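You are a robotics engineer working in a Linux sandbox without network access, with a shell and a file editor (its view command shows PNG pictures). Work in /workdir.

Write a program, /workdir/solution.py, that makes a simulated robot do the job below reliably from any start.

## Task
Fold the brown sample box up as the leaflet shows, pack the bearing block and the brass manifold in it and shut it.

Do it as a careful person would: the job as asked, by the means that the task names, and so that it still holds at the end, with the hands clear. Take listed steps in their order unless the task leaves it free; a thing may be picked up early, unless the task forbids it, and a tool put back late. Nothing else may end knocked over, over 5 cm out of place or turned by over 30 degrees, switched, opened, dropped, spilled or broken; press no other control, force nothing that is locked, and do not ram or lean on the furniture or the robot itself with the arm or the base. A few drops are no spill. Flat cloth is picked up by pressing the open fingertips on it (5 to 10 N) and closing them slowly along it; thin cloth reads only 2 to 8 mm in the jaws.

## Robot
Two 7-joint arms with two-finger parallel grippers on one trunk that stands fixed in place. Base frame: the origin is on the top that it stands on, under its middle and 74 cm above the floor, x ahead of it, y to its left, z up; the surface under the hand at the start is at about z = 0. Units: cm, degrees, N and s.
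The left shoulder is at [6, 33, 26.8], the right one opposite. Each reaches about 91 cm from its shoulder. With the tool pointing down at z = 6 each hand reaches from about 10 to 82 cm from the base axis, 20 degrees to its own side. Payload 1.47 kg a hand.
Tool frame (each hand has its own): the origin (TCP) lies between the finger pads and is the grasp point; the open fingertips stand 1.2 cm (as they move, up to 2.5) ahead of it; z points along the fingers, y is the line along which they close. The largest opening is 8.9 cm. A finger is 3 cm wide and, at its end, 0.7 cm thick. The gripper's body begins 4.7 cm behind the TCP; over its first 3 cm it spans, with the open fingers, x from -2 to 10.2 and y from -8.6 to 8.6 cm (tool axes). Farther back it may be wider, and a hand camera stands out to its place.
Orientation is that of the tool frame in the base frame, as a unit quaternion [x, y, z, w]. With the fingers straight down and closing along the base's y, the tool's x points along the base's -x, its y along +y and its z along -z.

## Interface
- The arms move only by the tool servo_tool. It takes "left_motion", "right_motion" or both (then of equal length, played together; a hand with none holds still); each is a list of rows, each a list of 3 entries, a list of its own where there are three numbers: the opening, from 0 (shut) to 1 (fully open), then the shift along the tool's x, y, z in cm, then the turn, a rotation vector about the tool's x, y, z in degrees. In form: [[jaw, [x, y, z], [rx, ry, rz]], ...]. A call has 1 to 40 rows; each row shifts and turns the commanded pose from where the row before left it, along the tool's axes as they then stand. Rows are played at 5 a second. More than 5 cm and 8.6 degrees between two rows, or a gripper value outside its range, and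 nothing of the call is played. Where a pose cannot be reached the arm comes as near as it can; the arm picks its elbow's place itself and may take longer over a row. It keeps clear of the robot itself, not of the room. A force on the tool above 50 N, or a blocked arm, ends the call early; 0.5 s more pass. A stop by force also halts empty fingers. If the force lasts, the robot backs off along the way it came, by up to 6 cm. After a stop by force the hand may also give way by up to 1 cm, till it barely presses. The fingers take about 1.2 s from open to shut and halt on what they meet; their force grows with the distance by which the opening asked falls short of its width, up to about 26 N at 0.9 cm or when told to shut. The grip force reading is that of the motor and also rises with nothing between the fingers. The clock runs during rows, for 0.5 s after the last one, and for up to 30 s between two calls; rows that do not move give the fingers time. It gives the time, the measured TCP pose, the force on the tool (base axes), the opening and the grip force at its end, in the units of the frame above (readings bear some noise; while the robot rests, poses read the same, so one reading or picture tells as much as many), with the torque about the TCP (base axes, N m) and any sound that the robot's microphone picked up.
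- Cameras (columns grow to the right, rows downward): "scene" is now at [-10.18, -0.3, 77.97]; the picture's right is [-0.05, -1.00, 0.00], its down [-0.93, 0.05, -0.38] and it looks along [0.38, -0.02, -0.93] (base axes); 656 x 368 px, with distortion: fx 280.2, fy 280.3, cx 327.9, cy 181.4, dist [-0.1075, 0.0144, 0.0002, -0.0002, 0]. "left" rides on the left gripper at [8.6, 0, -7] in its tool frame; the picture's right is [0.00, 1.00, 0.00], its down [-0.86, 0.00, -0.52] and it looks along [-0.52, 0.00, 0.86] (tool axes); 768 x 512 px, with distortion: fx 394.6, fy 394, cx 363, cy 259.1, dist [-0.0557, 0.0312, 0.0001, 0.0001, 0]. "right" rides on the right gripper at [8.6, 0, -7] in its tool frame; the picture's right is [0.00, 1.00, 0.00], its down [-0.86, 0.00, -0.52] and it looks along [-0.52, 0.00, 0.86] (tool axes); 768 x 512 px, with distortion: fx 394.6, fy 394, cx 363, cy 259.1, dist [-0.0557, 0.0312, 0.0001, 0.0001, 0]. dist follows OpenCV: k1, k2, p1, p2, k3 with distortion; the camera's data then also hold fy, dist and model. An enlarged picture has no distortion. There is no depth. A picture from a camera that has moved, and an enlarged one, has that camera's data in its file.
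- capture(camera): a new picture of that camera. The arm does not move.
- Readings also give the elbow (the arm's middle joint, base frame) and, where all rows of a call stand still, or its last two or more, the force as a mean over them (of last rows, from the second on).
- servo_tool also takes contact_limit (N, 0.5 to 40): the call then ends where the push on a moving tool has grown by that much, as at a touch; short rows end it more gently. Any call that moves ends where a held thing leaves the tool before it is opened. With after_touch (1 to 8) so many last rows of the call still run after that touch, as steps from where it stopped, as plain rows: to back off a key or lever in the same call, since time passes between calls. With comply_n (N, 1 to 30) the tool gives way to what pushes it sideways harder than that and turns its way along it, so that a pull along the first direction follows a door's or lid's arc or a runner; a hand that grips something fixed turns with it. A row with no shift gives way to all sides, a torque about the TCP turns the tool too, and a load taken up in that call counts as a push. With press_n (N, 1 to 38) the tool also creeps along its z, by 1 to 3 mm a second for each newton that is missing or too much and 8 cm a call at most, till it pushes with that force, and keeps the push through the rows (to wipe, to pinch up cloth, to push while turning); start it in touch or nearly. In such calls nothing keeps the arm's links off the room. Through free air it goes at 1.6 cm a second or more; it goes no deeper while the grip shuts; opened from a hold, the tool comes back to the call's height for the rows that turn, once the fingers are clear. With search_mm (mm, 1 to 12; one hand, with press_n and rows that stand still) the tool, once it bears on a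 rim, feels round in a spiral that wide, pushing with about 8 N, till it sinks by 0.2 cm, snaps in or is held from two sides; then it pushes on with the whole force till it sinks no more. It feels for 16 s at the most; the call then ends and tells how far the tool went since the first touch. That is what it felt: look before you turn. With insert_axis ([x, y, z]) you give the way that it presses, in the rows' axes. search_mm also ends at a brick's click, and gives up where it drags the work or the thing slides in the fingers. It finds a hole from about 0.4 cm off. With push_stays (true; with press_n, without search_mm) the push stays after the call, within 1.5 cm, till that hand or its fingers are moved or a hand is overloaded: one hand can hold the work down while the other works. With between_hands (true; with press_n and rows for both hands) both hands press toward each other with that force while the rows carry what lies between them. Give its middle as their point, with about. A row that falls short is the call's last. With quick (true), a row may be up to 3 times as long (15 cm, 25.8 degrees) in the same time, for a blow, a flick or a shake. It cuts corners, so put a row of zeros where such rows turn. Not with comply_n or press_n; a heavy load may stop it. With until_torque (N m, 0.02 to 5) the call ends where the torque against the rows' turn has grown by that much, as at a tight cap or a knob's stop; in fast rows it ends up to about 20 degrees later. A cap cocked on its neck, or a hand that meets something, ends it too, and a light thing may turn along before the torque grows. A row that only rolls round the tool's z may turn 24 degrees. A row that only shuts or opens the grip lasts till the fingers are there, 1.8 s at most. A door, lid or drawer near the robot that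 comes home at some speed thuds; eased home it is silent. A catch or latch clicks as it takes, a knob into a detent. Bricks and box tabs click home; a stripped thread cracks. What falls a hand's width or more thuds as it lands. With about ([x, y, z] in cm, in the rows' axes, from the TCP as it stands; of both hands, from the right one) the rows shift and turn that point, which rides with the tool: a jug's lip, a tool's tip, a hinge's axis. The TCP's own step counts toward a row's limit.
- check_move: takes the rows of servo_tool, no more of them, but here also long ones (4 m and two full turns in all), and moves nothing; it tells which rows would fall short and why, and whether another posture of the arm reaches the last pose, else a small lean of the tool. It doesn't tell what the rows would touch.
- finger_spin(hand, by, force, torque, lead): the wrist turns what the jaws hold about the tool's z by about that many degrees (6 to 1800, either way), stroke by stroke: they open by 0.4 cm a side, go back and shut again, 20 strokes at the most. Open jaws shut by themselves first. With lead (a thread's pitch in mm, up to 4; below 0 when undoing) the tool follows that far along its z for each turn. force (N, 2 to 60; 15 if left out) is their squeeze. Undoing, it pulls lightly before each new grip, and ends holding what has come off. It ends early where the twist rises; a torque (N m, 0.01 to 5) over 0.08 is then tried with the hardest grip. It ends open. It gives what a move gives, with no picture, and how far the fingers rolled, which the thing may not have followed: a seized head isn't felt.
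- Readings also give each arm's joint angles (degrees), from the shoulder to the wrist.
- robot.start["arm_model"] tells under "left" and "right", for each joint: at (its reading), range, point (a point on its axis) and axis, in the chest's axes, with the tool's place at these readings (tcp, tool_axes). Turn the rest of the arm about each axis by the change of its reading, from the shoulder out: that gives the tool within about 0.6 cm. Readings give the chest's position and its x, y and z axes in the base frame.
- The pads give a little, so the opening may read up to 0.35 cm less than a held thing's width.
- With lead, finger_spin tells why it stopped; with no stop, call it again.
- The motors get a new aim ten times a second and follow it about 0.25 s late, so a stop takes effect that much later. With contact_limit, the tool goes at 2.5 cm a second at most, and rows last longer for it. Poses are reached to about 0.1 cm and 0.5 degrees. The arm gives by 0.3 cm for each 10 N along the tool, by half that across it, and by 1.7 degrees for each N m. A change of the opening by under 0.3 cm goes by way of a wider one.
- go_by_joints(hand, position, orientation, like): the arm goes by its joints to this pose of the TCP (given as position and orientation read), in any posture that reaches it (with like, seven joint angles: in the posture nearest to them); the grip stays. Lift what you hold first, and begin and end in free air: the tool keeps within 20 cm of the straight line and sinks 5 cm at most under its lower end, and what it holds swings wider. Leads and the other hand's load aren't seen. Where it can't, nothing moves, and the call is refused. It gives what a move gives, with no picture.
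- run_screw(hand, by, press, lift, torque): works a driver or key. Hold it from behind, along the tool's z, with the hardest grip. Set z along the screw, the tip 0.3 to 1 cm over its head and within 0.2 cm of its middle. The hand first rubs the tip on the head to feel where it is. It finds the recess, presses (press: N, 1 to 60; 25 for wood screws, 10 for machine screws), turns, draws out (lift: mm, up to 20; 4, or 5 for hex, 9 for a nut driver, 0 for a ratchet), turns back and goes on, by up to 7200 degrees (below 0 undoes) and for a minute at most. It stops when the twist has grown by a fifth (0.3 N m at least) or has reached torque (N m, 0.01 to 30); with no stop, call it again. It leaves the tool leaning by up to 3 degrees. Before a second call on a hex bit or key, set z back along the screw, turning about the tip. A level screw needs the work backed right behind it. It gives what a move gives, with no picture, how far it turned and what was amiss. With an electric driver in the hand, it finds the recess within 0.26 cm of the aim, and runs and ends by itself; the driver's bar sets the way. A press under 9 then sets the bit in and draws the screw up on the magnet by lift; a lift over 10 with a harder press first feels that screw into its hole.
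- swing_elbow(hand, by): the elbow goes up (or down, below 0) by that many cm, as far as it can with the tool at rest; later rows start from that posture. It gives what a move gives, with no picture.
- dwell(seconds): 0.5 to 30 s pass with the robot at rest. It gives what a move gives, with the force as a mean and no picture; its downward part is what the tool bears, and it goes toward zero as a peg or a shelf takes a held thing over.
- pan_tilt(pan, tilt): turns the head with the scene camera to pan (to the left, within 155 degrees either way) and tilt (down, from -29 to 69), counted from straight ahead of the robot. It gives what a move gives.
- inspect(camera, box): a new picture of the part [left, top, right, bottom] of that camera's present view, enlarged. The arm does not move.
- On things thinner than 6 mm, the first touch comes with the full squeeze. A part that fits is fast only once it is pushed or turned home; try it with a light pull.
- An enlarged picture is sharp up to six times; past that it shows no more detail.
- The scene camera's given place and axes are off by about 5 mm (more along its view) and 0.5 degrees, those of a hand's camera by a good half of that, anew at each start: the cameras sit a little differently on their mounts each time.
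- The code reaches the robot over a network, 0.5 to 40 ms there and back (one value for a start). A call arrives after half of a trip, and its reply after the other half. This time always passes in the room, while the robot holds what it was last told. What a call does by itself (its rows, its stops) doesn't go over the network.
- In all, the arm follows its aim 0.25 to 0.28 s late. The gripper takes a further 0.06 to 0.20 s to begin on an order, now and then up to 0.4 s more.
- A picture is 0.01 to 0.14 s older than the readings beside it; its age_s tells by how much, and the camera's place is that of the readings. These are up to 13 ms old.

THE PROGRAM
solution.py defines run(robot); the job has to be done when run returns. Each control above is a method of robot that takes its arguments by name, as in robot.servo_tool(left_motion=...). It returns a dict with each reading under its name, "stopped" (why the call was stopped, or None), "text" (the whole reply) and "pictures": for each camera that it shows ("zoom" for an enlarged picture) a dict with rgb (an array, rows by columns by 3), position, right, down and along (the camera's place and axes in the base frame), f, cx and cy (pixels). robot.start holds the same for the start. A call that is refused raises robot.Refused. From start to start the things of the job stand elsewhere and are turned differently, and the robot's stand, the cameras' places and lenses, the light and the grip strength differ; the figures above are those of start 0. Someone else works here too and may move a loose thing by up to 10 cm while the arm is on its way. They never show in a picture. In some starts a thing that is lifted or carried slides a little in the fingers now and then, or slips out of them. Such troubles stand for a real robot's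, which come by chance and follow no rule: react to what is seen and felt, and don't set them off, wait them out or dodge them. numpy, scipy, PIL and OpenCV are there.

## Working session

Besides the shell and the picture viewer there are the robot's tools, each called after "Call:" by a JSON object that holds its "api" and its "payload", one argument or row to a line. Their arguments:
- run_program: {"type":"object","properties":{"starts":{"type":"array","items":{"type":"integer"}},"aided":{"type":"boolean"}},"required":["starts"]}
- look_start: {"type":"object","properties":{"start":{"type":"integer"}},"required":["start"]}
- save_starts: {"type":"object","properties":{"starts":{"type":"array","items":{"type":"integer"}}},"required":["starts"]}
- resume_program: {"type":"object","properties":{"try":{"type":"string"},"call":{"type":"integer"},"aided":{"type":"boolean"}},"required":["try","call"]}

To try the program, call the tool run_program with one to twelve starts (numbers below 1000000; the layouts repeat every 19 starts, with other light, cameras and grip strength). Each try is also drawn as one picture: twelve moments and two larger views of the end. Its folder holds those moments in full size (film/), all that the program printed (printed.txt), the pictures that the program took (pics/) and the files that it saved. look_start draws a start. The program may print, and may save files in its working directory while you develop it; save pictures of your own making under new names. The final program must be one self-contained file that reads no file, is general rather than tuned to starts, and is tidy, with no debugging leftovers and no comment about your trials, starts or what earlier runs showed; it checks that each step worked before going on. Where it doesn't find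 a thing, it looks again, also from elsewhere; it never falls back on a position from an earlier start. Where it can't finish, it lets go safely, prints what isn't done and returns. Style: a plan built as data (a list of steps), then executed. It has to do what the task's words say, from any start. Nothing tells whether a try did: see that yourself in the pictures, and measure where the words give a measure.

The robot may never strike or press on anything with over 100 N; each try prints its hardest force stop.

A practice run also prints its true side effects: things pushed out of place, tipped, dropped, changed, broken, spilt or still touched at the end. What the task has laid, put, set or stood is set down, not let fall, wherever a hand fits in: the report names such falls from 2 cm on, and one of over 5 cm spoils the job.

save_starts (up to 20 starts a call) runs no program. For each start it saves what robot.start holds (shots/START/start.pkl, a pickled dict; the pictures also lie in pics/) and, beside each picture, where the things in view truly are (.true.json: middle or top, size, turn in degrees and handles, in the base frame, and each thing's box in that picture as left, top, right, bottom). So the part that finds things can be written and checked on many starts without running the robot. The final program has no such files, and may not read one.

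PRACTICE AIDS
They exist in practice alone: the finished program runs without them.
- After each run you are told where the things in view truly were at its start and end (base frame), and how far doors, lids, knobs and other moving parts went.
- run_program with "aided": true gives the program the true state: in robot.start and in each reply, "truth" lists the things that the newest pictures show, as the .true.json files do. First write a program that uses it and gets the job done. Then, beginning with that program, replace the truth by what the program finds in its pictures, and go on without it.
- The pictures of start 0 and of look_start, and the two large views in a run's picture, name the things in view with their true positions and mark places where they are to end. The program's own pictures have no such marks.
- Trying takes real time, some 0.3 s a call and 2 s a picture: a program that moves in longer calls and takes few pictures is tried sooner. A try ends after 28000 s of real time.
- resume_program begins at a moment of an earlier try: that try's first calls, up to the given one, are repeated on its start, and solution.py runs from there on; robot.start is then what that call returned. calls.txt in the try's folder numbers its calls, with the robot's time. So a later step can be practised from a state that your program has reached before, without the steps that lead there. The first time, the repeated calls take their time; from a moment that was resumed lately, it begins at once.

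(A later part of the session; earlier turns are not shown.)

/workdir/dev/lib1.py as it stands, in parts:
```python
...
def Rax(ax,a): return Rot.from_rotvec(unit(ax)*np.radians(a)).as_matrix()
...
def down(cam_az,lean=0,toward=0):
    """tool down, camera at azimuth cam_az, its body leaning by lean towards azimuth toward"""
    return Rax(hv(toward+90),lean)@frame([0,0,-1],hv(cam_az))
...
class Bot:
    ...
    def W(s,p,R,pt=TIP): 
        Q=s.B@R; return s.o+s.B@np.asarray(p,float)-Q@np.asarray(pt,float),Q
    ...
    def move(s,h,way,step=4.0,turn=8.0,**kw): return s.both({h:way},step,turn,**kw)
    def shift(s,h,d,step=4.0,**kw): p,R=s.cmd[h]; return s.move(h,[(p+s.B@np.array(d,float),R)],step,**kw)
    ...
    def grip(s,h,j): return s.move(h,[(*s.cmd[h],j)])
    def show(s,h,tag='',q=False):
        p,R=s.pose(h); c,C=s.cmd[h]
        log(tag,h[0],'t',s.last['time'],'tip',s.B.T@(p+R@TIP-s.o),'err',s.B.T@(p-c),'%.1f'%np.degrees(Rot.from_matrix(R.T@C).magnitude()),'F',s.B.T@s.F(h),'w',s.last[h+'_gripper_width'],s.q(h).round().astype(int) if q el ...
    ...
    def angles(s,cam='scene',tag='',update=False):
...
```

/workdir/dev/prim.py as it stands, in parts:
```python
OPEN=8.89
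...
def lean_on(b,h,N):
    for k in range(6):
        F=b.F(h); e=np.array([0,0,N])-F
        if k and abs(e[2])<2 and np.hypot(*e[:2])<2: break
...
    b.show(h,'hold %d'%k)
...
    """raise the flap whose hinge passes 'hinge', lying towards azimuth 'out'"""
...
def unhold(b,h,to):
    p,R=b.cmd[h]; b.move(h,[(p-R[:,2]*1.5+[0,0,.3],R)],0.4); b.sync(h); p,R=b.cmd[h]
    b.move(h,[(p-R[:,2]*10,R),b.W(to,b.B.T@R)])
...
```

```bash
cd /workdir/dev; cat kin0.py; cat prim.py; cat e9.py; cat mk.sh pr.sh sheet.py vis.py
```

```text
class Arm:
    def __init__(s,start,h):
        m=start['arm_model'][h]; s.h=h
        c=np.array([0,0,26.8])
        s.at=np.array(m['at']); s.lim=np.array(m['range']); s.pt=np.array(m['point'])+c
        s.ax=np.array([unit(a) for a in m['axis']]); s.tcp=np.array(m['tcp'])+c
        s.R=Rot.from_matrix(np.array(m['tool_axes']).T).as_matrix()
    def fk(s,q):
        R=np.eye(3); t=np.zeros(3); P=np.empty((7,3)); A=np.empty((7,3))
        Q=Rot.from_rotvec(s.ax*np.radians(np.asarray(q)-s.at)[:,None]).as_matrix()
        for i in range(7):
            P[i]=R@s.pt[i]+t; A[i]=R@s.ax[i]
            R=R@Q[i]; t=P[i]-R@s.pt[i]
        return R@s.tcp+t,R@s.R,P,A
    def ik(s,p,R,q,it=60):
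        q=np.array(q,float)
        for _ in range(it):
            t,Q,P,A=s.fk(q)
            e=np.r_[p-t,20*Rot.from_matrix(R@Q.T).as_rotvec()]
            if np.linalg.norm(e)<0.02: break
            J=np.vstack([np.cross(A,t-P).T,20*A.T])
            free=np.ones(7)
            for _ in range(3):
                Jf=J*free; d=np.degrees(Jf.T@np.linalg.solve(Jf@Jf.T+2*np.eye(6),e))
                d*=min(1,20/max(abs(d).max(),1e-9))
                hit=((q+d<s.lim[:,0]+2)&(d<0))|((q+d>s.lim[:,1]-2)&(d>0))
                if not (hit&(free>0)).any(): break
                free[hit]=0
            q=np.clip(q+d,s.lim[:,0]+2,s.lim[:,1]-2)
        return q,np.linalg.norm(e)
    def best(s,p,R,ref,n=25):
        rng=np.random.default_rng(0); out=[]
        for i in range(n):
            q0=np.array(ref,float) if i==0 else np.array([rng.uniform(-90,90),rng.uniform(-50,50),rng.uniform(-60,60),rng.uniform(60,150),rng.uniform(-170,170),rng.uniform(-60,120),rng.uniform(-170,170)])
            q,e=s.ik(np.array(p,float),R,q0)
            if e<0.1 and s.fk(q)[2][3][2]>35: out.append((np.abs(q-ref).sum(),q))
        return min(out,key=lambda a:a[0])[1] if out else None
    def natural(s,p,R):
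        """posture with the elbow up, in the plane of the wrist"""
        w=np.array(p)-R[:,2]*24.7; sg=s.ax[0][2]
        bear=np.degrees(np.arctan2(w[1]-s.pt[0][1],w[0]-s.pt[0][0]))
        best=None
        for q7 in (-120,0,120):
            q0=np.array([sg*bear,-10,0,120,0,70,q7]); q,e=s.ik(np.array(p,float),R,q0)
            c=e*1000+np.abs(q-q0)[:6].sum()
            if best is None or c<best[0]: best=(c,q,e)
        return best[1],best[2]
OPEN=8.89
def tipz(w): return -3.0+np.sqrt(5.5**2-(0.49*w-0.81)**2)
def give(R,F):
    z=R[:,2]; F=np.asarray(F,float); a=(F@z)*z
    return 0.03*a+0.06*(F-a)
def padpt(R,out,w):
    """tip of the pad of the finger that lies towards 'out'"""
    return np.array([0,np.sign(R[:,1]@out)*w/2,tipz(w)])
def rise(b,h,z=24):
    p,R=b.cmd[h]
    if p[2]<z: b.move(h,[(p-R[:,2]*6,R),(np.r_[(p-R[:,2]*6)[:2],max(z,(p-R[:,2]*6)[2])],R)])
    b.sync(h) if 0 else None
def lean_on(b,h,N):
    for k in range(6):
        F=b.F(h); e=np.array([0,0,N])-F
        if k and abs(e[2])<2 and np.hypot(*e[:2])<2: break
        p,Q=b.cmd[h]; b.move(h,[(p-e*[0.045,0.045,0.027],Q)],0.3,rest=3)
    b.show(h,'hold %d'%k)
def hold(b,h,xy,R,N=30,go=True):
    low=np.array([xy[0],xy[1],0.29+1.4*abs(R[2,0])])
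    if go: b.goto(h,*b.W(low-R[:,2]*20,R))
    b.move(h,[(*b.W(low-R[:,2]*8,R),0),b.W(low-R[:,2]*1.0,R),b.W(low,R),b.W(low-[0,0,0.2],R)],rest=3)
    lean_on(b,h,N)
def wall(b,h,hinge,out,L,cam,top=130,secs=0,go=True,w=4.0,side=0,lap=1.6,back=()):
    """raise the flap whose hinge passes 'hinge', lying towards azimuth 'out'"""
    o=hv(out); R=down(out+cam,6,out); pt=padpt(R,o,w); H=np.array([hinge[0],hinge[1],0.]); Z=np.array([0,0,1.])
    P=lambda d,z:b.W(H+o*d+Z*z,R,pt)
    push=lambda:b.F(h)@b.B@o
    def at():
        p,Q=b.pose(h); v=b.B.T@(p+Q@pt-b.o)-H; return np.array([v@o,v[2]])
    if go: b.goto(h,*P(L+0.7,22))
    b.move(h,[(*P(L+0.8,3),w/OPEN)])
    for k in range(4):
        b.move(h,[P(L+0.8,0.5),P(L+0.7,0.04),P(L+0.1,0.04),P(L-0.45,0.04)],rest=3); d=L-0.45; log('   touch',at(),push())
        d-=min(0.8,(12-push())*0.062); b.move(h,[P(d,0.04)],rest=2); log('   push',at(),push())
        b.move(h,[P(d-(L-0.7)*(1-cosd(a)),0.04+(L-0.28)*sind(a)) for a in range(5,51,5)],rest=3); log('   lift',at(),push()); f=push(); b.angles(h,'lifted')
        b.move(h,[P(L+0.9,(L-0.28)*sind(50))]); b.angles(h,'released',update=True)
        if f>2: break
    H=H+side*hv(out+90); r=L-lap
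    b.move(h,[P(L+0.9,0.35)])
    b.move(h,[P(L*cosd(a),0.15+L*sind(a)-lap) for a in range(22,90,6)]); b.show(h,'90')
    def A(a):
        Q=down(out+cam,6+max(0,a-130)*0.5,out); return b.W(H+o*(r*cosd(a)+0.15*sind(a))+Z*(0.15+r*sind(a)-0.15*cosd(a)),Q,pt)
    def ang():
        v=at()-[0,0.15]; return np.degrees(np.arctan2(v[1],v[0])+np.arcsin(0.15/np.linalg.norm(v)))-2
    c=top+2; b.move(h,[A(a) for a in np.linspace(90,c,9)],rest=3)
    for k in range(4):
        if ang()>top-1: break
        c+=1.3*(top-ang()); b.move(h,[A(c)],rest=3)
    b.show(h,'top %d %.1f'%(k,ang())); b.angles(h,'top')
    b.last=b.r.dwell(seconds=secs)
    b.move(h,[A(a) for a in np.linspace(c,70,9)],rest=1); b.angles(h,'rest')
    pin=padpt(R,-o,w); I=lambda a:b.W(H+o*(r*cosd(a)-0.15*sind(a))+Z*(0.15+r*sind(a)),R,pin)
    for bk in back:
        b.move(h,[I(100),I(90),I(bk)],rest=3); b.angles(h,'back %d'%bk)
        b.move(h,[I(100)],rest=1); b.angles(h,'rest')
    p,Q=b.cmd[h]; b.move(h,[(p+[0,0,5],Q)])
def ear(b,h,s,e,alpha,cam,top=150,go=False,r=4.0,secs=5,lean=22):
    piv=np.array([s*8.8,e*7.85,0])
    def P(a,z,off=0):
        R=down(cam,np.interp(a,[40,90,140],[lean,0,-8]),90-90*s)
        d=np.array([-s*sind(a),e*cosd(a),0]); m=np.array([-s*cosd(a),-e*sind(a),0])
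        sup=1.5*abs(R[:,0]@m)+np.interp(a,[40,90,140],[0.75,1.2,0.8])*abs(R[:,1]@m)+0.15+off
        return b.W(piv+r*d-sup*m+[0,0,z],R)
    if go: b.goto(h,*P(-20,20,1))
    b.move(h,[(*P(-20,8,0.7),0),P(-20,0.9,0.7)])
    b.move(h,[P(a,0.9) for a in np.linspace(-20,40,9)],rest=1); b.show(h,'ear40'); b.angles(h)
    b.move(h,[P(a,0.9+np.clip((a-40)/50,0,1)*0.7) for a in np.linspace(45,top,16)],rest=2); b.show(h,'ear'); b.angles(h,'top'); b.last=b.r.dwell(seconds=secs)
    b.move(h,[P(a,1.6) for a in np.linspace(top,95,6)]+[P(95,1.6,1),P(95,9,1)]); b.angles(h,'rest')

def carry(b,h,c,yaw,w,to,yaw2,zto=0):
    R=down(yaw); R2=down(yaw2); z=tipz(w)+0.15; j=(w+2.5)/OPEN
    b.goto(h,np.array([c[0],c[1],22]),R)
    b.move(h,[(np.array([c[0],c[1],z]),R,j)]); b.grip(h,0); b.move(h,[],rest=2); b.show(h,'gripped')
    b.move(h,[(np.array([c[0],c[1],z+8]),R),(np.array([to[0],to[1],z+8]),R2),(np.array([to[0],to[1],z+zto+0.5]),R2),(np.array([to[0],to[1],z+zto]),R2)],rest=1); b.show(h,'set')
    b.grip(h,(w+1.2)/OPEN); b.move(h,[(np.array([to[0],to[1],22]),R2)])
def upright(b,h,s,y,cam):
    R=down(cam); sup=1.5*abs(R[0,0])+1.2*abs(R[0,1])
    P=lambda x,z:b.W([s*(x+sup),y,z],R)
    b.move(h,[P(11.5,8),P(11.5,2.2),P(10.2,2.2),P(8.7,2.2)],rest=4); b.angles(h,'upright')
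    b.move(h,[P(10.5,2.2),P(10.5,9)]); b.angles(h,'rest')
def stroke(b,h,hinge,out,L,cam,N=7,top=40,w=4.0,go=False,edge=None):
    o=hv(out); R=down(out+cam,6,out); pt=padpt(R,o,w); H=np.array([hinge[0],hinge[1],0.]); Z=np.array([0,0,1.])
    P=lambda d,z:b.W(H+o*d+Z*z,R,pt)
    push=lambda:b.F(h)@b.B@o
    def at():
        p,Q=b.pose(h); v=b.B.T@(p+Q@pt-b.o)-H; return np.array([v@o,v[2]])
    if go: b.goto(h,*P(L+0.7,22))
    b.move(h,[(*P(L+0.8,3),w/OPEN)])
    for k in range(4):
        b.move(h,[P(L+0.8,0.5),P(L+0.7,0.04),P(L+0.1,0.04),P(L-0.3,0.04)],rest=3); d=L-0.3; log('   touch',at(),push())
        d-=min(0.8,(N-push())*0.062); b.move(h,[P(d,0.04)],rest=2); log('   push',at(),push())
        r=L-N*0.062
        b.move(h,[P(d-r*(1-cosd(a)),0.04+(L-0.28)*sind(a)) for a in np.linspace(0,top,13)[1:]],rest=3); log('   lift',at(),b.B.T@b.F(h)); f=push(); b.angles(h,'lifted')
        b.move(h,[P(L+0.9,(L-0.28)*sind(top))]); b.angles(h,'released',update=True)
        if f>1.2: break
def sidelift(b,h,s,e,x,rad,cam,N=6,top=35,w=7.0,lean=15,go=False,toe=0):
    """raise the chain at the front (e=-1) or back (e=1) by its side edge at s*x, rad from the hinge"""
    out=90-90*s+toe*s*e; o=hv(out); R=down(out+cam,lean,out); pt=padpt(R,o,w)
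    P=lambda d,a,z=0:b.W(np.array([s*x,e*(8.15+rad*cosd(a)),z+rad*sind(a)])+o*d,R,pt)
    push=lambda:b.F(h)@b.B@o
    def at():
        p,Q=b.pose(h); return b.B.T@(p+Q@pt-b.o)
    if go: b.goto(h,*P(0.8,0,22))
    b.move(h,[(*P(0.8,0,3),w/OPEN)])
    for k in range(3):
        b.move(h,[P(0.8,0,0.5),P(0.7,0,0.04),P(0.1,0,0.04),P(-0.3,0,0.04)],rest=3); d=-0.3; log('   touch',at(),b.B.T@b.F(h))
        d-=min(0.8,(N-push())*0.062); b.move(h,[P(d,0,0.04)],rest=2); log('   push',at(),b.B.T@b.F(h))
        b.move(h,[P(d,a,0.04) for a in np.linspace(0,top,11)[1:]],rest=3); log('   lift',at(),b.B.T@b.F(h)); f=push(); b.angles(h,'lifted')
        b.move(h,[P(2,top)]); b.angles(h,'released',update=True)
        if f>1.2: break
def chain(b,h,hinge,out,C,cam,top=90,lap=1.2,w=4.0,lean=10,secs=4):
    o=hv(out); R=down(out+cam,lean,out); pt=padpt(R,o,w); H=np.array([hinge[0],hinge[1],0.]); Z=np.array([0,0,1.])
    P=lambda d,z:b.W(H+o*d+Z*z,R,pt)
    b.move(h,[P(C+1.8,3),P(C+1.6,0.1),P(C-0.1,0.1)],rest=2); b.show(h,'at')
    a0=np.degrees(np.arcsin(lap/C))
    for lo,hi in ((a0,30),(30,60),(60,top)):
        b.move(h,[P(C*cosd(a)-0.15,0.1+C*sind(a)-lap) for a in np.linspace(lo,hi,8)[1:]],rest=2); b.show(h,hi); b.angles(h)
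    b.last=b.r.dwell(seconds=secs)
    b.move(h,[P(C*cosd(a)+0.5,C*sind(a)-lap) for a in np.linspace(top,40,6)]); b.angles(h,'rest')
def rollover(b,h,cam=0):
    def Pz(T,w,lean):
        R=down(cam,lean,-90); return (*b.W([0,T[0],T[1]],R,padpt(R,hv(90),w)+(0)),w/OPEN)
    w=6
    b.move(h,[Pz((-18.5,11),w,15),Pz((-18.5,6.5),w,15)]); b.angles(h,'before')
    C=10.0
    b.move(h,[Pz((-8.15-C*cosd(a)-0.9,C*sind(a)),w,15) for a in np.linspace(45,90,9)],rest=2); b.show(h,'up'); b.angles(h)
    def T(be,r=4.1):
        piv=np.array([-8.15+0.7*sind(be/2),5.7+0.7*cosd(be/2)]); u=np.array([sind(be),cosd(be)]); n=np.array([-cosd(be),sind(be)])
        return piv+r*u+0.15*n-np.array([0.65*max(0,cosd(be)),0])
    for lo,hi in ((0,45),(45,75),(75,95)):
        b.move(h,[Pz(T(be),w,15) for be in np.linspace(lo,hi,6)[1:]],rest=2); b.show(h,hi); b.angles(h)
    for be,lean in ((105,15),(120,12),(135,8),(150,4),(162,0)):
        t=T(be,3.8); w=(t[0]+8.45)/cosd(lean)
        b.move(h,[Pz(t,w,lean)],rest=3); b.show(h,be); b.angles(h)
    R=down(cam); b.move(h,[(*b.W([0,-7.8,2.2],R),0)],rest=8); b.show(h,'pinch'); b.angles(h)
    b.grip(h,2.5/OPEN); b.move(h,[b.W([0,-7.8,12],R)]); b.angles(h+' scene','rest')

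def unhold(b,h,to):
    p,R=b.cmd[h]; b.move(h,[(p-R[:,2]*1.5+[0,0,.3],R)],0.4); b.sync(h); p,R=b.cmd[h]
    b.move(h,[(p-R[:,2]*10,R),b.W(to,b.B.T@R)])
def roll2(b,h,cam=0):
    u=lambda a:np.array([-cosd(a),sind(a)])
    def knee(th,ga): return np.array([-8.15,0.15])+5.55*u(th)+0.7*u((th+ga)/2)
    def Pz(T,w,lean):
        R=down(cam,lean,-90); return (*b.W([0,T[0],T[1]],R,padpt(R,hv(90),w)),w/OPEN)
    def T(th,ga,r):
        return knee(th,ga)+r*u(ga)+0.15*u(ga-90)-np.array([0.65*np.clip((180-ga)/10,0,1),0])
    w=8; lean=5
    b.move(h,[Pz((-17.5,12),w,lean),Pz((-16.5,8.2),w,lean)]); b.angles(h,'before')
    path=[(50,68,4.4),(68,95,4.4),(74,120,4.4),(76,140,4.4),(78,160,4.4),(81,180,4.4)]
    for p,q in zip(path,path[1:]):
        b.move(h,[Pz(T(*(np.array(p)+(np.array(q)-p)*t)),w,lean) for t in np.linspace(0,1,6)[1:]],rest=2); b.show(h,q); b.angles(h)
    for ga in (197,214,231,246):
        t=np.array([-7.46,5.65 if ga>205 else 6])+4.55*u(ga)+0.15*u(ga-90); w=(t[0]+8.6)
        b.move(h,[Pz(t,w,0)],rest=2); b.show(h,t); b.angles(h)
    b.shift(h,[0,0,0.25],rest=2); b.show(h,'ease')
    def G(w,lean,z):
        R=down(cam,lean,-90); return (*b.W([0,-8.3,z],R,padpt(R,hv(-90),w)),0)
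    z=1.5
    for lean in (3,6,9,3,0,3,6):
        w=b.last[h+'_gripper_width']; b.move(h,[G(max(1,w-0.5),lean,z)],turn=2,rest=2); b.show(h,lean); b.angles(h)
        if b.last[h+'_gripper_width']<1.2: break
    b.move(h,[G(1,0,z)],turn=2,rest=2); b.show(h,'pinch'); b.angles(h)
    b.shift(h,[0,0,-0.5],0.25,rest=2); b.show(h,'press'); b.angles(h)
    b.grip(h,3/OPEN); b.grip(h,3/OPEN); R=down(cam); b.move(h,[b.W([0,-7.8,12],R)]); b.angles(h+' scene','rest')
def roll3(b,h,cam=0,cam2=0):
    u=lambda a:np.array([-cosd(a),sind(a)])
    def knee(th,ga): return np.array([-8.15,0.15])+5.55*u(th)+0.7*u(th+np.clip(ga-th-25,(ga-th)/2,95))
    R=down(cam,5,-90); sup=1.5*abs(R[1,0])+0.65*abs(R[1,1])
    def T(th,ga,r):
        t=knee(th,ga)+r*u(ga)+0.15*u(ga-90)+np.array([sup*np.clip((ga-180)/15,-1,1),0])
        return b.W([0,t[0],t[1]],R)
    b.move(h,[(*b.W([0,-18,12],R),0),b.W([0,-17,8],R)]); b.angles(h,'before')
    path=[(50,68,4.4),(68,95,4.4),(74,120,4.4),(77,140,4.3),(80,160,4.1),(84,180,4.0),(88,200,4.0),(89,220,4.2),(89,240,4.3)]
    for p,q in zip(path,path[1:]):
        b.move(h,[T(*(np.array(p)+(np.array(q)-p)*t)) for t in np.linspace(0,1,6)[1:]],rest=2); b.show(h,q); b.angles(h)
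    b.last=b.r.dwell(seconds=3)
    b.move(h,[T(89,225,4.3),T(89,210,4.3),T(88,195,4.5),b.W([0,-2,8],R),b.W([0,-5,11],R)]); b.angles(h,'rest')
    R=down(cam2); 
    def J(y,z,w): return (*b.W([0,y,z],R,padpt(R,hv(-90),w)),max(0,w/OPEN))
    b.move(h,[J(-13.5,10,6.8),J(-13.5,2.9,6.8)]); b.angles(h,'round')
    b.move(h,[J(-8.3-5.6*cosd(a),min(3.3,5.55*sind(a)-1.1),6.8) for a in np.linspace(45,89,9)],rest=2); b.show(h,'wall'); b.angles(h)
    for ga,z in ((200,3.2),(210,2.5),(220,1.8),(230,1.2),(240,0.7),(250,0.6),(260,1.0),(268,1.5)):
        e=np.array([-7.52,6.0])+5.2*u(ga)+0.15*u(ga-90); w=e[0]+8.35-0.35
        p,Q,j=J(-8.35,z,w+0.25); b.move(h,[(p,Q,w/OPEN)],0.4,rest=2); b.show(h,ga); b.angles(h)
    p,Q,j=J(-8.3,1.6,1); b.move(h,[(p,Q,0)],rest=4); b.show(h,'pinch'); b.angles(h)
    b.shift(h,[0,0,-0.8],0.25,rest=2); b.show(h,'press'); b.angles(h)
    b.shift(h,[0,0,0.4],0.25); b.grip(h,3/OPEN); b.grip(h,3/OPEN); b.move(h,[b.W([0,-7.8,12],R)]); b.angles(h+' scene','rest')
def roll4(b,h,cam=0):
    def J(y,z,w,lean,sq=0):
        R=down(cam,lean,-90); return (*b.W([0,y,z],R,padpt(R,hv(-90),w)),max(0,(w-sq)/OPEN))
    b.move(h,[J(-13.5,11,8.6,7),J(-13.5,4.0,8.6,7)]); b.angles(h,'round')
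    b.move(h,[J(-8.3-5.6*cosd(a),np.interp(a,[45,89],[4.0,4.7]),np.interp(a,[45,89],[8.6,7]),7) for a in np.linspace(45,89,9)],rest=2); b.show(h,'wall'); b.angles(h)
    b.move(h,[J(-8.35,4.7,6,7),J(-8.35,4.7,5.5,7,0.7)],rest=3); b.show(h,'squeeze'); b.angles(h)
    for z,lean,w in ((3.7,6,5.45),(2.7,5,5.2),(1.8,4,4.6),(1.0,3,3.8),(0.45,2,2.8),(0.45,0,2.0),(1.0,0,1.4),(1.6,0,1.0)):
        b.move(h,[J(-8.35,z,w,lean,0.5)],0.3,rest=2); b.show(h,z); b.angles(h)
    b.grip(h,0); b.show(h,'pinch'); b.angles(h)
    b.shift(h,[0,0,-0.8],0.25,rest=2); b.show(h,'press'); b.angles(h)
    b.shift(h,[0,0,0.4],0.25); b.grip(h,3/OPEN); b.grip(h,3/OPEN); b.angles(h,'open'); b.move(h,[b.W([0,-7.8,12],down(cam))]); b.angles(h+' scene','rest')
def run(robot):
    b=Bot(robot); h='right'; b.angles(h,update=True)
    R=down(0); b.move(h,[(*b.W([0,-7.8,8],R),3/OPEN),b.W([0,-7.8,3],R)]); b.grip(h,0)
    unhold(b,'left',[0,14,14]); b.move(h,[b.W([0,-7.8,3.1],R),b.W([0,-20,3.1],R)],1.5); b.grip(h,2.5/OPEN); b.grip(h,2.5/OPEN); b.move(h,[b.W([0,-20,14],R)]); b.angles('left',update=True)
    b.move('left',[b.W([8,34,14],down(90,6,0))])
    b.move(h,[b.W([0,10,14],down(0,18,-90))])
    hold(b,'right',(0,18.5),down(0,18,-90),go=False); b.angles('right',update=True); h='left'
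    wall(b,h,(8.2,23.5),0,4.45,90,top=153,secs=6,go=False,lap=1.3)
    b.move(h,[b.W([0,36,9],down(0,6,90))]); lean_on(b,'right',30); b.angles(h,update=True)
    wall(b,h,(0,28.9),90,4.5,-90,top=165,secs=6,go=False,lap=1.3)
    b.move(h,[b.W([5,32,14],down(0,6,90))]);b.angles('scene')
#!/bin/bash
cd /workdir/dev; cat "$@" > ../solution.py
#!/bin/bash
# print the newest try's output
d=$(ls -dt /workdir/runs/*/ | head -1); (tail -n 3 $d/printed.txt; cat $d/log.txt) | cut -c1-${1:-220}
import sys,cv2,glob,os,numpy as np
d=max(glob.glob('/workdir/runs/*/'),key=os.path.getmtime)
a=sys.argv[1:]
if a and a[0].startswith('r'): d=glob.glob('/workdir/runs/%s_*/'%a[0][1:])[0]; a=a[1:]
ims=[]
for k in a:
    im=cv2.imread(d+('p%02d.png'%int(k) if k.isdigit() else k+'.png'))
    w=600 if len(a)<=4 else 450
    im=cv2.resize(im,(w,int(w*im.shape[0]/im.shape[1])),interpolation=cv2.INTER_AREA)
    im=cv2.copyMakeBorder(im,0,max(0,w*2//3-im.shape[0]),0,0,0)[:w*2//3]
    cv2.putText(im,k,(5,22),0,0.7,(0,255,255),2); ims.append(im)
n=2 if len(a)<=4 else 3
while len(ims)%n: ims.append(ims[0]*0)
cv2.imwrite('/workdir/v/a.png',np.vstack([np.hstack(ims[i:i+n]) for i in range(0,len(ims),n)]))
import cv2, numpy as np, pickle
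def project(p,X):
    X=np.asarray(X,float); d=X-p['position']
    z=d@p['along']; x=d@p['right']/z; y=d@p['down']/z
    if 'dist' in p:
        k1,k2,p1,p2,k3=p['dist']; r2=x*x+y*y; g=1+k1*r2+k2*r2*r2+k3*r2**3
        x,y=x*g+2*p1*x*y+p2*(r2+2*x*x),y*g+p1*(r2+2*y*y)+2*p2*x*y
    return np.stack([p['cx']+p['f']*x,p['cy']+p.get('fy',p['f'])*y],-1)
def rect(p,c,yaw,xr,yr,s,z=0.3):
    xs=np.arange(xr[0],xr[1],1/s); ys=np.arange(yr[1],yr[0],-1/s)
    X,Y=np.meshgrid(xs,ys); a=np.radians(yaw)
    W=np.stack([c[0]+X*np.cos(a)-Y*np.sin(a),c[1]+X*np.sin(a)+Y*np.cos(a),X*0+z],-1)
    uv=project(p,W).astype(np.float32)
    return cv2.remap(p['rgb'][:,:,::-1],uv[...,0],uv[...,1],cv2.INTER_CUBIC)
def grid(im,xr,yr,s,step=2):
    im=im.copy(); o=im.copy()
    for x in np.arange(np.ceil(xr[0]/step)*step,xr[1],step):
        u=int(round((x-xr[0])*s)); cv2.line(o,(u,0),(u,im.shape[0]),(255,255,255),1); cv2.putText(im,'%g'%x,(u+1,12),0,0.4,(0,255,255),1);cv2.putText(o,'%g'%x,(u+1,12),0,0.4,(0,255,255),1)
    for y in np.arange(np.ceil(yr[0]/step)*step,yr[1],step):
        v=int(round((yr[1]-y)*s)); cv2.line(o,(0,v),(im.shape[1],v),(255,255,255),1); cv2.putText(im,'%g'%y,(0,v-2),0,0.4,(0,255,255),1);cv2.putText(o,'%g'%y,(0,v-2),0,0.4,(0,255,255),1)
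    return cv2.addWeighted(im,0.75,o,0.25,0)
```

Call:
{"api": "resume_program", "payload": {
  "try": "041_start13",
  "call": 228,
  "aided": true
}}

```text
start 13: the program ran to its end; ended at 408 s after 55 calls; force stops 0; side effects: sb box lid is still touched; picture: runs/042_start13/film.png
truly, at the start (base frame, cm): brown sample box middle [15.6, -2.5, 0.2], turned 7.0 degrees; bearing block middle [56.1, -35.2, 0.9], turned -60.0 degrees; brown sample box inside top [15.6, -2.4, 0.3], turned 7.0 degrees; brass manifold middle [26.1, 29.0, 0.9], turned -147.0 degrees; leaflet middle [44.9, 3.0, 13.3], turned -92.0 degrees; brown sample box right back ear middle [25.6, 9.5, 0.2], turned to 0.0 degrees (shut 90.0, open 0.0); stapler arm middle [39.5, -30.9, 4.1], turned to -0.0 degrees (shut 0.0, open 9.0); brown sample box right side middle [26.9, -1.1, 0.2], turned to -0.0 degrees (shut 90.0, open 0.0); brown sample box right front ear middle [28.2, -11.8, 0.2], turned to -0.0 degrees (shut 90.0, open 0.0); brown sample box right lid wing middle [23.1, 20.2, 0.2], turned to 0.0 degrees (shut 90.0, open 0.0); stapler middle [39.5, -31.0, 1.6], turned 77.0 degrees; brown sample box back wall middle [14.2, 8.3, 0.2], turned to -0.0 degrees (shut 90.0, open 0.0); brown sample box inner wall middle [17.7, -19.5, 0.2], turned to -0.0 degrees (shut 90.0, open 0.0); brown sample box wall top middle [17.3, -16.5, 0.2], turned to -0.0 degrees (shut 90.0, open 0.0); brown sample box front wall middle [16.9, -13.4, 0.2], turned to -0.0 degrees (shut 90.0, open 0.0); brown sample box lid middle [12.9, 18.6, 0.2], turned to 0.0 degrees (shut 90.0, open 0.0)
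truly, at the end (base frame, cm): brown sample box middle [27.2, -15.4, 0.2], turned 1.0 degrees; brown sample box inside top [27.2, -15.2, 0.3], turned 1.0 degrees; brass manifold middle [27.0, 45.9, 0.9], turned -120.0 degrees; brown sample box lid middle [26.8, 5.9, 0.1], turned to 0.1 degrees (shut 90.0, open 0.0); brown sample box back wall middle [27.0, -4.5, 0.1], turned to -0.1 degrees (shut 90.0, open 0.0); brown sample box right lid wing middle [34.9, 6.4, 2.3], turned to 92.3 degrees (shut 90.0, open 0.0); brown sample box lid flap middle [26.6, 13.1, 2.4], turned to 101.6 degrees (shut 90.0, open 0.0); brown sample box left lid wing middle [16.5, 6.0, 0.2], turned to 0.4 degrees (shut 90.0, open 0.0); brown sample box left back ear middle [21.3, -7.7, 3.0], turned to 89.9 degrees (shut 90.0, open 0.0); brown sample box left side middle [18.5, -15.6, 2.9], turned to 89.0 degrees (shut 90.0, open 0.0); brown sample box inner wall middle [27.4, -22.9, 3.0], turned to 93.5 degrees (shut 90.0, open 0.0); brown sample box wall top middle [27.4, -23.3, 5.7], turned to 85.7 degrees (shut 90.0, open 0.0); leaflet middle [54.1, 2.6, 13.3], turned -91.0 degrees; stapler middle [39.5, -31.0, 1.6], turned 77.0 degrees; stapler arm middle [39.5, -30.9, 4.1], turned to -0.0 degrees (shut 0.0, open 9.0); notebook middle [50.0, 51.0, 0.7], turned -82.0 degrees
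truly, parts that move: brown sample box right back ear turns from 90 (shut) to 0 (open) degrees: 0 at the start, 0 to 88.2 on the way, 88.2 at the end; stapler arm turns from 0 (shut) to 9 (open) degrees: -0 at the start, -0 to -0 on the way, -0 at the end; brown sample box right side turns from 90 (shut) to 0 (open) degrees: -0 at the start, -0 to 89.1 on the way, 89 at the end; brown sample box right front ear turns from 90 (shut) to 0 (open) degrees: -0 at the start, -0 to 90.8 on the way, 89.6 at the end; brown sample box right lid wing turns from 90 (shut) to 0 (open) degrees: 0 at the start, 0 to 155.7 on the way, 92.3 at the end; brown sample box back wall turns from 90 (shut) to 0 (open) degrees: -0 at the start, -0.1 to -0 on the way, -0.1 at the end; brown sample box inner wall turns from 90 (shut) to 0 (open) degrees: -0 at the start, -0 to 103.3 on the way, 93.5 at the end; brown sample box wall top turns from 90 (shut) to 0 (open) degrees: -0 at the start, -0 to 86.3 on the way, 85.7 at the end
```

```bash
cd /workdir/dev; ./pr.sh 170
```

```text
  [1]  ([26.9, -3.2, 0.2], 1.0, 0) rbe=88.2 wt=86.2 lbe=90 iw=93 fw=89.5 rfe=89.6 rs=89.1 ls=89.1
  [2]  ([27.1, -15.4, 0.2], 1.0, 0) wt=85.8 iw=93.5 lfe=89.6
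hold 4 r t 350.0 tip [ 0.01 18.57  0.28] err [0.46 0.49 0.93] 1.0 F [-0.5  -0.19 28.4 ] w 0.02 
  [3]  ([27.2, -15.2, 0.2], 1.0, 0) 
   touch [4.55 0.24] 9.810724097038733
   push [4.5  0.31] 10.394925548339012
   lift [2.95 3.53] 6.707705760766464
  [4] lifted ([27.1, -15.2, 0.2], 1.0, 0) rlw=47.9
  [5] released ([27.1, -15.2, 0.2], 1.0, 0) rlw=20.2
90 l t 362.0 tip [ 6.61 23.41  3.61] err [ 0.22 -0.08  0.18] 0.7 F [ 4.16 -2.27  0.9 ] w 4.08 
top 1 153.3 l t 366.2 tip [ 3.54 23.42  2.21] err [ 0.11 -0.07  0.2 ] 0.7 F [1.51 0.27 3.8 ] w 4.0 
  [6] top ([27.1, -15.2, 0.2], 1.0, 0) rlw=155.1
  [7] rest ([27.1, -15.2, 0.2], 1.0, 0) rlw=92.3
hold 1 r t 380.5 tip [-0.09 18.39  0.28] err [0.37 0.56 0.96] 1.1 F [-1.18  1.32 28.1 ] w 0.02 
  [8]  ([27.1, -15.2, 0.2], 1.0, 0) 
   touch [4.46 0.08] 10.97040079642065
   push [4.43 0.07] 12.959624742871062
   lift [2.96 3.43] 10.610602253163846
  [9] lifted ([27.2, -15.3, 0.2], 1.0, 0) lf=46.1
  [10] released ([27.2, -15.3, 0.2], 1.0, 0) lf=19.3
90 l t 392.6 tip [-0.09 27.11  3.53] err [-0.09  0.04  0.05] 0.2 F [0.05 3.   2.4 ] w 4.08 
top 1 165.5 l t 396.9 tip [-0.   23.84  1.82] err [-0.02 -0.11  0.13] 0.2 F [-0.8  -0.19  3.1 ] w 3.98 
  [11] top ([27.2, -15.3, 0.2], 1.0, 0) lf=170.4 llw=0.4
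  [12] rest ([27.2, -15.4, 0.2], 1.0, 0) lf=101.6
  [13]  ([27.2, -15.4, 0.2], 1.0, 0) 
```

View /workdir/runs/042_start13/film.png

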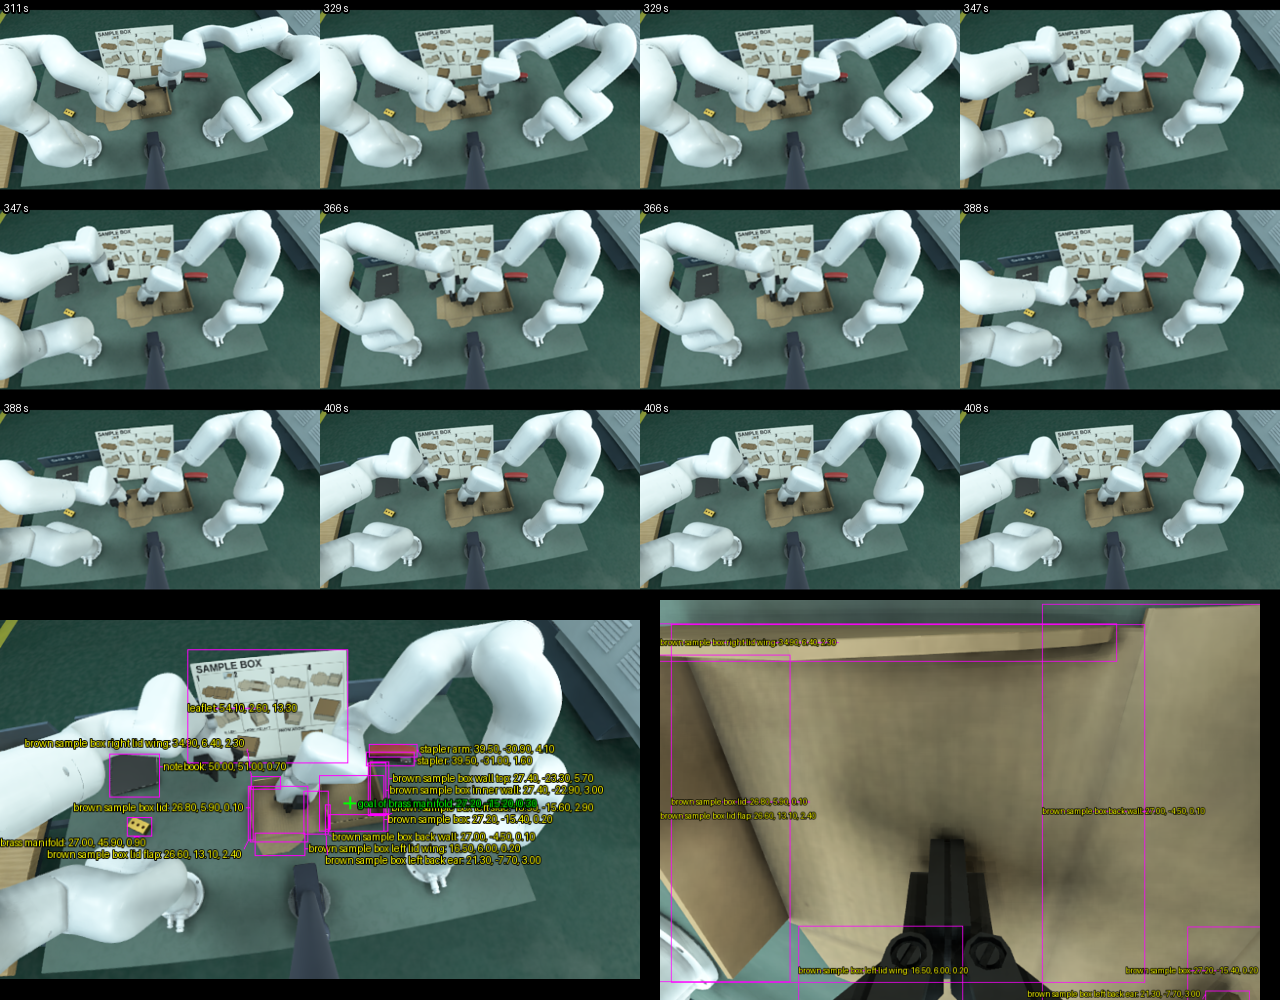

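```bash
cd /workdir; ls v; ls -t runs | head -5; ls runs/042_start13; cat runs/042_start13/calls.txt | tail -12 | cut -c1-150; grep -l -i leaflet runs/*/log.txt | head; ls runs/001* runs/002* runs/003*
```

```text
a.png
sheet0.png
sheet1.png
042_start13
041_start13
040_start13
039_start13
038_start13
calls.txt
film
film.png
log.txt
p01.pkl
p01.png
p02.pkl
p02.png
p03.pkl
p03.png
p04.pkl
p04.png
p05.pkl
p05.png
p06.pkl
p06.png
p07.pkl
p07.png
p08.pkl
p08.png
p09.pkl
p09.png
p10.pkl
p10.png
p11.pkl
p11.png
p12.pkl
p12.png
p13.pkl
p13.png
pics
printed.txt
solution.py
272 388.9 s capture
273 389.7 s servo_tool
274 392.6 s servo_tool
275 395.5 s servo_tool
276 396.9 s servo_tool
277 396.9 s capture
278 403.4 s dwell
279 405.9 s servo_tool
280 405.9 s capture
281 406.9 s servo_tool
282 408.1 s servo_tool
283 408.2 s capture
runs/016_start13/log.txt
runs/018_start13/log.txt
runs/002_start4:
calls.txt
film.png
leaf.png
leaf0.png
leaf1.png
leaf2.png
leaf3.png
leaf4.png
leaf5.png
printed.txt
solution.py

runs/003_start7:
calls.txt
film.png
printed.txt
solution.py
top0.pkl
top0.png
top1.pkl
top1.png
top2.pkl
top2.png
top3.pkl
top3.pngls: cannot access 'runs/001*': No such file or directory
```

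View /workdir/runs/002_start4/leaf.png

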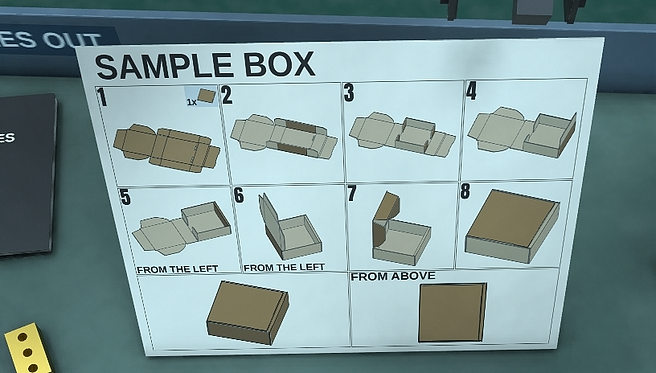

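```bash
cd /workdir/dev; cat > e10.py <<'EOF'
def run(robot):
    b=Bot(robot); h='left'; b.angles(h,update=True)
    b.move(h,[b.W([-12,32,14],down(90,6,180))]); lean_on(b,'right',30)
    wall(b,h,(-8.2,23.5),180,4.45,-90,top=153,secs=6,go=False,lap=1.3)
    b.move(h,[b.W([-5,34,14],down(45)),b.W([0,34,14],down(0))])
    unhold(b,'right',[0,8,14]); R=down(0); h='right'
    b.move(h,[(*b.W([0,-7.8,10],R),3/OPEN),b.W([0,-7.8,3],R)]); b.grip(h,0); b.angles('left',update=True)
    h='left'
    def A(a):
        Q=Rax([1,0,0],a); return b.W(np.array([0,8.15,0.15])+Q@np.array([0,20.75-0.3,1.6]),Q@down(0,8,-90))
    b.move(h,[(*b.W([0,28.2,8],down(0,8,-90)),3/OPEN),A(0)]); b.grip(h,0); b.show(h,'pinch')
    def A2(a,lean):
        Q=Rax([1,0,0],a); Q1=Rax([1,0,0],a-lean)
        return b.W(np.array([0,8.15,0.15])+Q1@np.array([0,5.55,0])+Q@np.array([0,15.2-0.3,1.6]),Q@down(0,8,-90))
    b.move(h,[A2(a,0) for a in np.linspace(0,40,9)],rest=5); b.show(h,'40'); b.angles(h+' scene')
    b.grip(h,3/OPEN); b.grip(h,3/OPEN); b.shift(h,[0,-2,5]); b.angles(h+' scene')
    b.move(h,[(*b.W([0,36,20],down(0,15,90)),0)]); b.angles(h)
EOF
./mk.sh lib1.py kin0.py prim.py e10.py
```

```text
(no output)
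```

Call:
{"api": "resume_program", "payload": {
  "try": "042_start13",
  "call": 283,
  "aided": true
}}

```text
start 13: the simulator could not run this start; take another
```

```bash
cd /workdir/dev; ./pr.sh 170
```

```text
  [1]  ([27.2, -15.4, 0.2], 1.0, 0) rlw=92.3 lf=101.6 llw=0.4 lbe=89.9 rbe=88.2 ls=89 rs=89 iw=93.5 wt=85.7 fw=89.5 rfe=89.6
hold 5 r t 419.1 tip [-0.17 18.38  0.29] err [0.07 0.11 0.93] 0.4 F [ 0.99 -0.42 30.6 ] w 0.01 
   touch [4.49 0.02] 14.380354403814751
   push [4.53 0.04] 12.994529555745629
   lift [3.14 3.19] 11.196548945107853
  [2] lifted ([27.2, -15.4, 0.2], 1.0, 0) llw=42.6
  [3] released ([27.2, -15.4, 0.2], 1.0, 0) llw=17.2
90 l t 432.9 tip [-6.42 23.53  3.42] err [-0.07  0.03 -0.01] 0.1 F [-4.41 -0.62  1.3 ] w 4.09 
top 0 152.5 l t 436.1 tip [-3.48 23.42  2.22] err [ 0.   -0.08  0.03] 0.1 F [-1.79  0.83  2.2 ] w 4.03 
  [4] top ([27.2, -15.4, 0.2], 1.0, 0) llw=153.1
```

```bash
cd /workdir; d=$(ls -dt runs/*/ | head -1); echo $d; ls $d; cat $d/printed.txt | tail; tail -5 $d/calls.txt; cd dev; python3 sheet.py 1 2 3 4
```

```text
runs/043_start13/
log.txt
p01.pkl
p01.png
p02.pkl
p02.png
p03.pkl
p03.png
p04.pkl
p04.png
pics
printed.txt
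solution.pytail: cannot open 'runs/043_start13//calls.txt' for reading: No such file or directory
```

View /workdir/v/a.png

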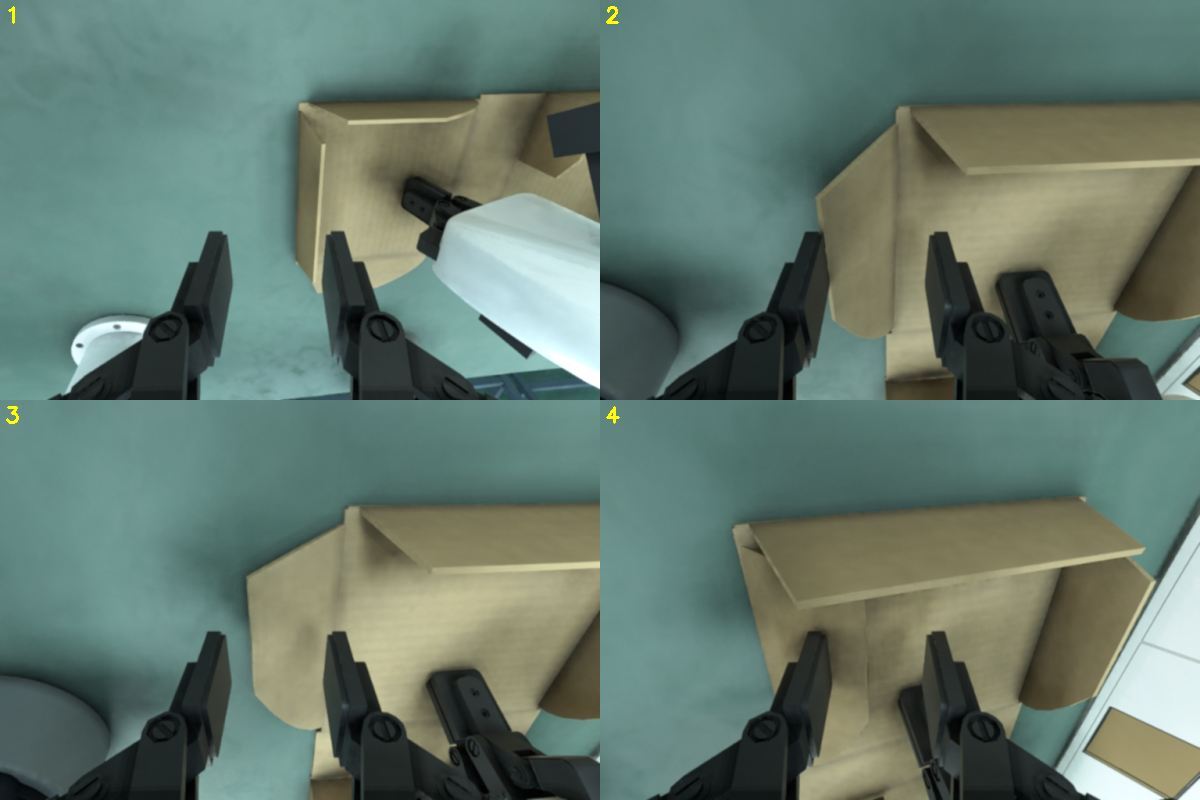

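Call:
{"api": "resume_program", "payload": {
  "try": "042_start13",
  "call": 283,
  "aided": true
}}

```text
start 13: the program ran to its end; ended at 460 s after 36 calls; force stops 0; side effects: sb box front is still touched; sb box inner is still touched; picture: runs/044_start13/film.png
truly, at the start (base frame, cm): brown sample box middle [15.6, -2.5, 0.2], turned 7.0 degrees; bearing block middle [56.1, -35.2, 0.9], turned -60.0 degrees; brown sample box inside top [15.6, -2.4, 0.3], turned 7.0 degrees; brass manifold middle [26.1, 29.0, 0.9], turned -147.0 degrees; leaflet middle [44.9, 3.0, 13.3], turned -92.0 degrees; brown sample box right back ear middle [25.6, 9.5, 0.2], turned to 0.0 degrees (shut 90.0, open 0.0); stapler arm middle [39.5, -30.9, 4.1], turned to -0.0 degrees (shut 0.0, open 9.0); brown sample box right side middle [26.9, -1.1, 0.2], turned to -0.0 degrees (shut 90.0, open 0.0); brown sample box right front ear middle [28.2, -11.8, 0.2], turned to -0.0 degrees (shut 90.0, open 0.0); brown sample box right lid wing middle [23.1, 20.2, 0.2], turned to 0.0 degrees (shut 90.0, open 0.0); stapler middle [39.5, -31.0, 1.6], turned 77.0 degrees; brown sample box back wall middle [14.2, 8.3, 0.2], turned to -0.0 degrees (shut 90.0, open 0.0); brown sample box inner wall middle [17.7, -19.5, 0.2], turned to -0.0 degrees (shut 90.0, open 0.0); brown sample box wall top middle [17.3, -16.5, 0.2], turned to -0.0 degrees (shut 90.0, open 0.0); brown sample box front wall middle [16.9, -13.4, 0.2], turned to -0.0 degrees (shut 90.0, open 0.0); brown sample box lid middle [12.9, 18.6, 0.2], turned to 0.0 degrees (shut 90.0, open 0.0)
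truly, at the end (base frame, cm): brown sample box middle [26.8, -15.3, 0.2], turned 1.0 degrees; bearing block middle [56.1, -35.2, 0.9], turned -60.0 degrees; brown sample box inside top [26.8, -15.1, 0.3], turned 1.0 degrees; brass manifold middle [27.0, 45.9, 0.9], turned -120.0 degrees; brown sample box wall top middle [26.9, -23.1, 5.7], turned to 85.6 degrees (shut 90.0, open 0.0); brown sample box inner wall middle [26.9, -22.8, 3.0], turned to 94.8 degrees (shut 90.0, open 0.0); brown sample box front wall middle [27.0, -23.5, 2.9], turned to 89.6 degrees (shut 90.0, open 0.0); brown sample box right front ear middle [32.7, -23.0, 3.0], turned to 89.6 degrees (shut 90.0, open 0.0); brown sample box left front ear middle [21.2, -23.2, 3.0], turned to 89.6 degrees (shut 90.0, open 0.0); brown sample box right side middle [35.5, -15.1, 2.9], turned to 89.0 degrees (shut 90.0, open 0.0); brown sample box left side middle [18.1, -15.4, 2.9], turned to 89.0 degrees (shut 90.0, open 0.0); brown sample box right back ear middle [32.4, -7.3, 3.0], turned to 88.1 degrees (shut 90.0, open 0.0); brown sample box left back ear middle [20.9, -7.6, 3.0], turned to 89.9 degrees (shut 90.0, open 0.0); brown sample box back wall middle [26.6, -4.4, 0.4], turned to 5.5 degrees (shut 90.0, open 0.0); brown sample box lid flap middle [26.3, 13.2, 4.1], turned to 96.9 degrees (shut 90.0, open 0.0); brown sample box right lid wing middle [34.5, 6.3, 3.4], turned to 92.2 degrees (shut 90.0, open 0.0)
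truly, parts that move: brown sample box right back ear turns from 90 (shut) to 0 (open) degrees: 0 at the start, -26.5 to 151.3 on the way, 88.1 at the end; stapler arm turns from 0 (shut) to 9 (open) degrees: -0 at the start, -0 to -0 on the way, -0 at the end; brown sample box right side turns from 90 (shut) to 0 (open) degrees: -0 at the start, -0 to 145.9 on the way, 89 at the end; brown sample box right front ear turns from 90 (shut) to 0 (open) degrees: -0 at the start, -26.6 to 151.3 on the way, 89.6 at the end; brown sample box right lid wing turns from 90 (shut) to 0 (open) degrees: 0 at the start, 0 to 155.7 on the way, 92.2 at the end; brown sample box back wall turns from 90 (shut) to 0 (open) degrees: -0 at the start, -0.8 to 5.5 on the way, 5.5 at the end; brown sample box inner wall turns from 90 (shut) to 0 (open) degrees: -0 at the start, -0 to 109.9 on the way, 94.8 at the end; brown sample box wall top turns from 90 (shut) to 0 (open) degrees: -0 at the start, -0 to 98 on the way, 85.6 at the end
```

```bash
cd /workdir/dev; ./pr.sh 170
```

```text
  [1]  ([27.2, -15.4, 0.2], 1.0, 0) rlw=92.3 lf=101.6 llw=0.4 lbe=89.9 rbe=88.2 ls=89 rs=89 iw=93.5 wt=85.7 fw=89.5
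hold 1 r t 412.5 tip [-0.18 18.38  0.29] err [0.05 0.05 0.88] 0.2 F [-0.61 -0.79 29.  ] w 0.01 
   touch [4.46 0.04] 13.887411518811469
   push [4.49 0.05] 11.794712321557961
   lift [3.09 3.2 ] 10.608857012520117
  [2] lifted ([27.2, -15.4, 0.2], 1.0, 0) llw=42.3
  [3] released ([27.2, -15.4, 0.2], 1.0, 0) llw=16.8
90 l t 425.8 tip [-6.46 23.39  3.4 ] err [-0.09 -0.11 -0.03] 0.2 F [-4.52 -1.12  3.4 ] w 4.11 
top 0 153.4 l t 429.5 tip [-3.52 23.3   2.13] err [-0.03 -0.19 -0.05] 0.4 F [-4.01 -0.63  3.  ] w 4.11 
  [4] top ([27.2, -15.4, 0.2], 1.0, 0) llw=153.1
  [5] rest ([27.2, -15.4, 0.2], 1.0, 0) llw=90.5
  [6]  ([26.8, -15.3, 0.2], 1.0, 0) iw=94.7 rfe=89.6
pinch l t 451.5 tip [-0.   28.7   1.67] err [-0.01  0.09 -0.09] 0.3 F [0.46 3.19 2.  ] w 0.28 
40 l t 454.8 tip [-0.08 22.83 14.44] err [-0.06  0.04 -0.09] 0.5 F [-0.26  2.1   0.1 ] w 0.28 
  [8]  ([26.8, -15.3, 0.2], 1.0, 0) lf=94.5 fw=89.9 l=14.7
  [10]  ([26.8, -15.3, 0.2], 1.0, 0) bw=5.5 lf=96.9
  [11]  ([26.8, -15.3, 0.2], 1.0, 0) lfe=89.6
```

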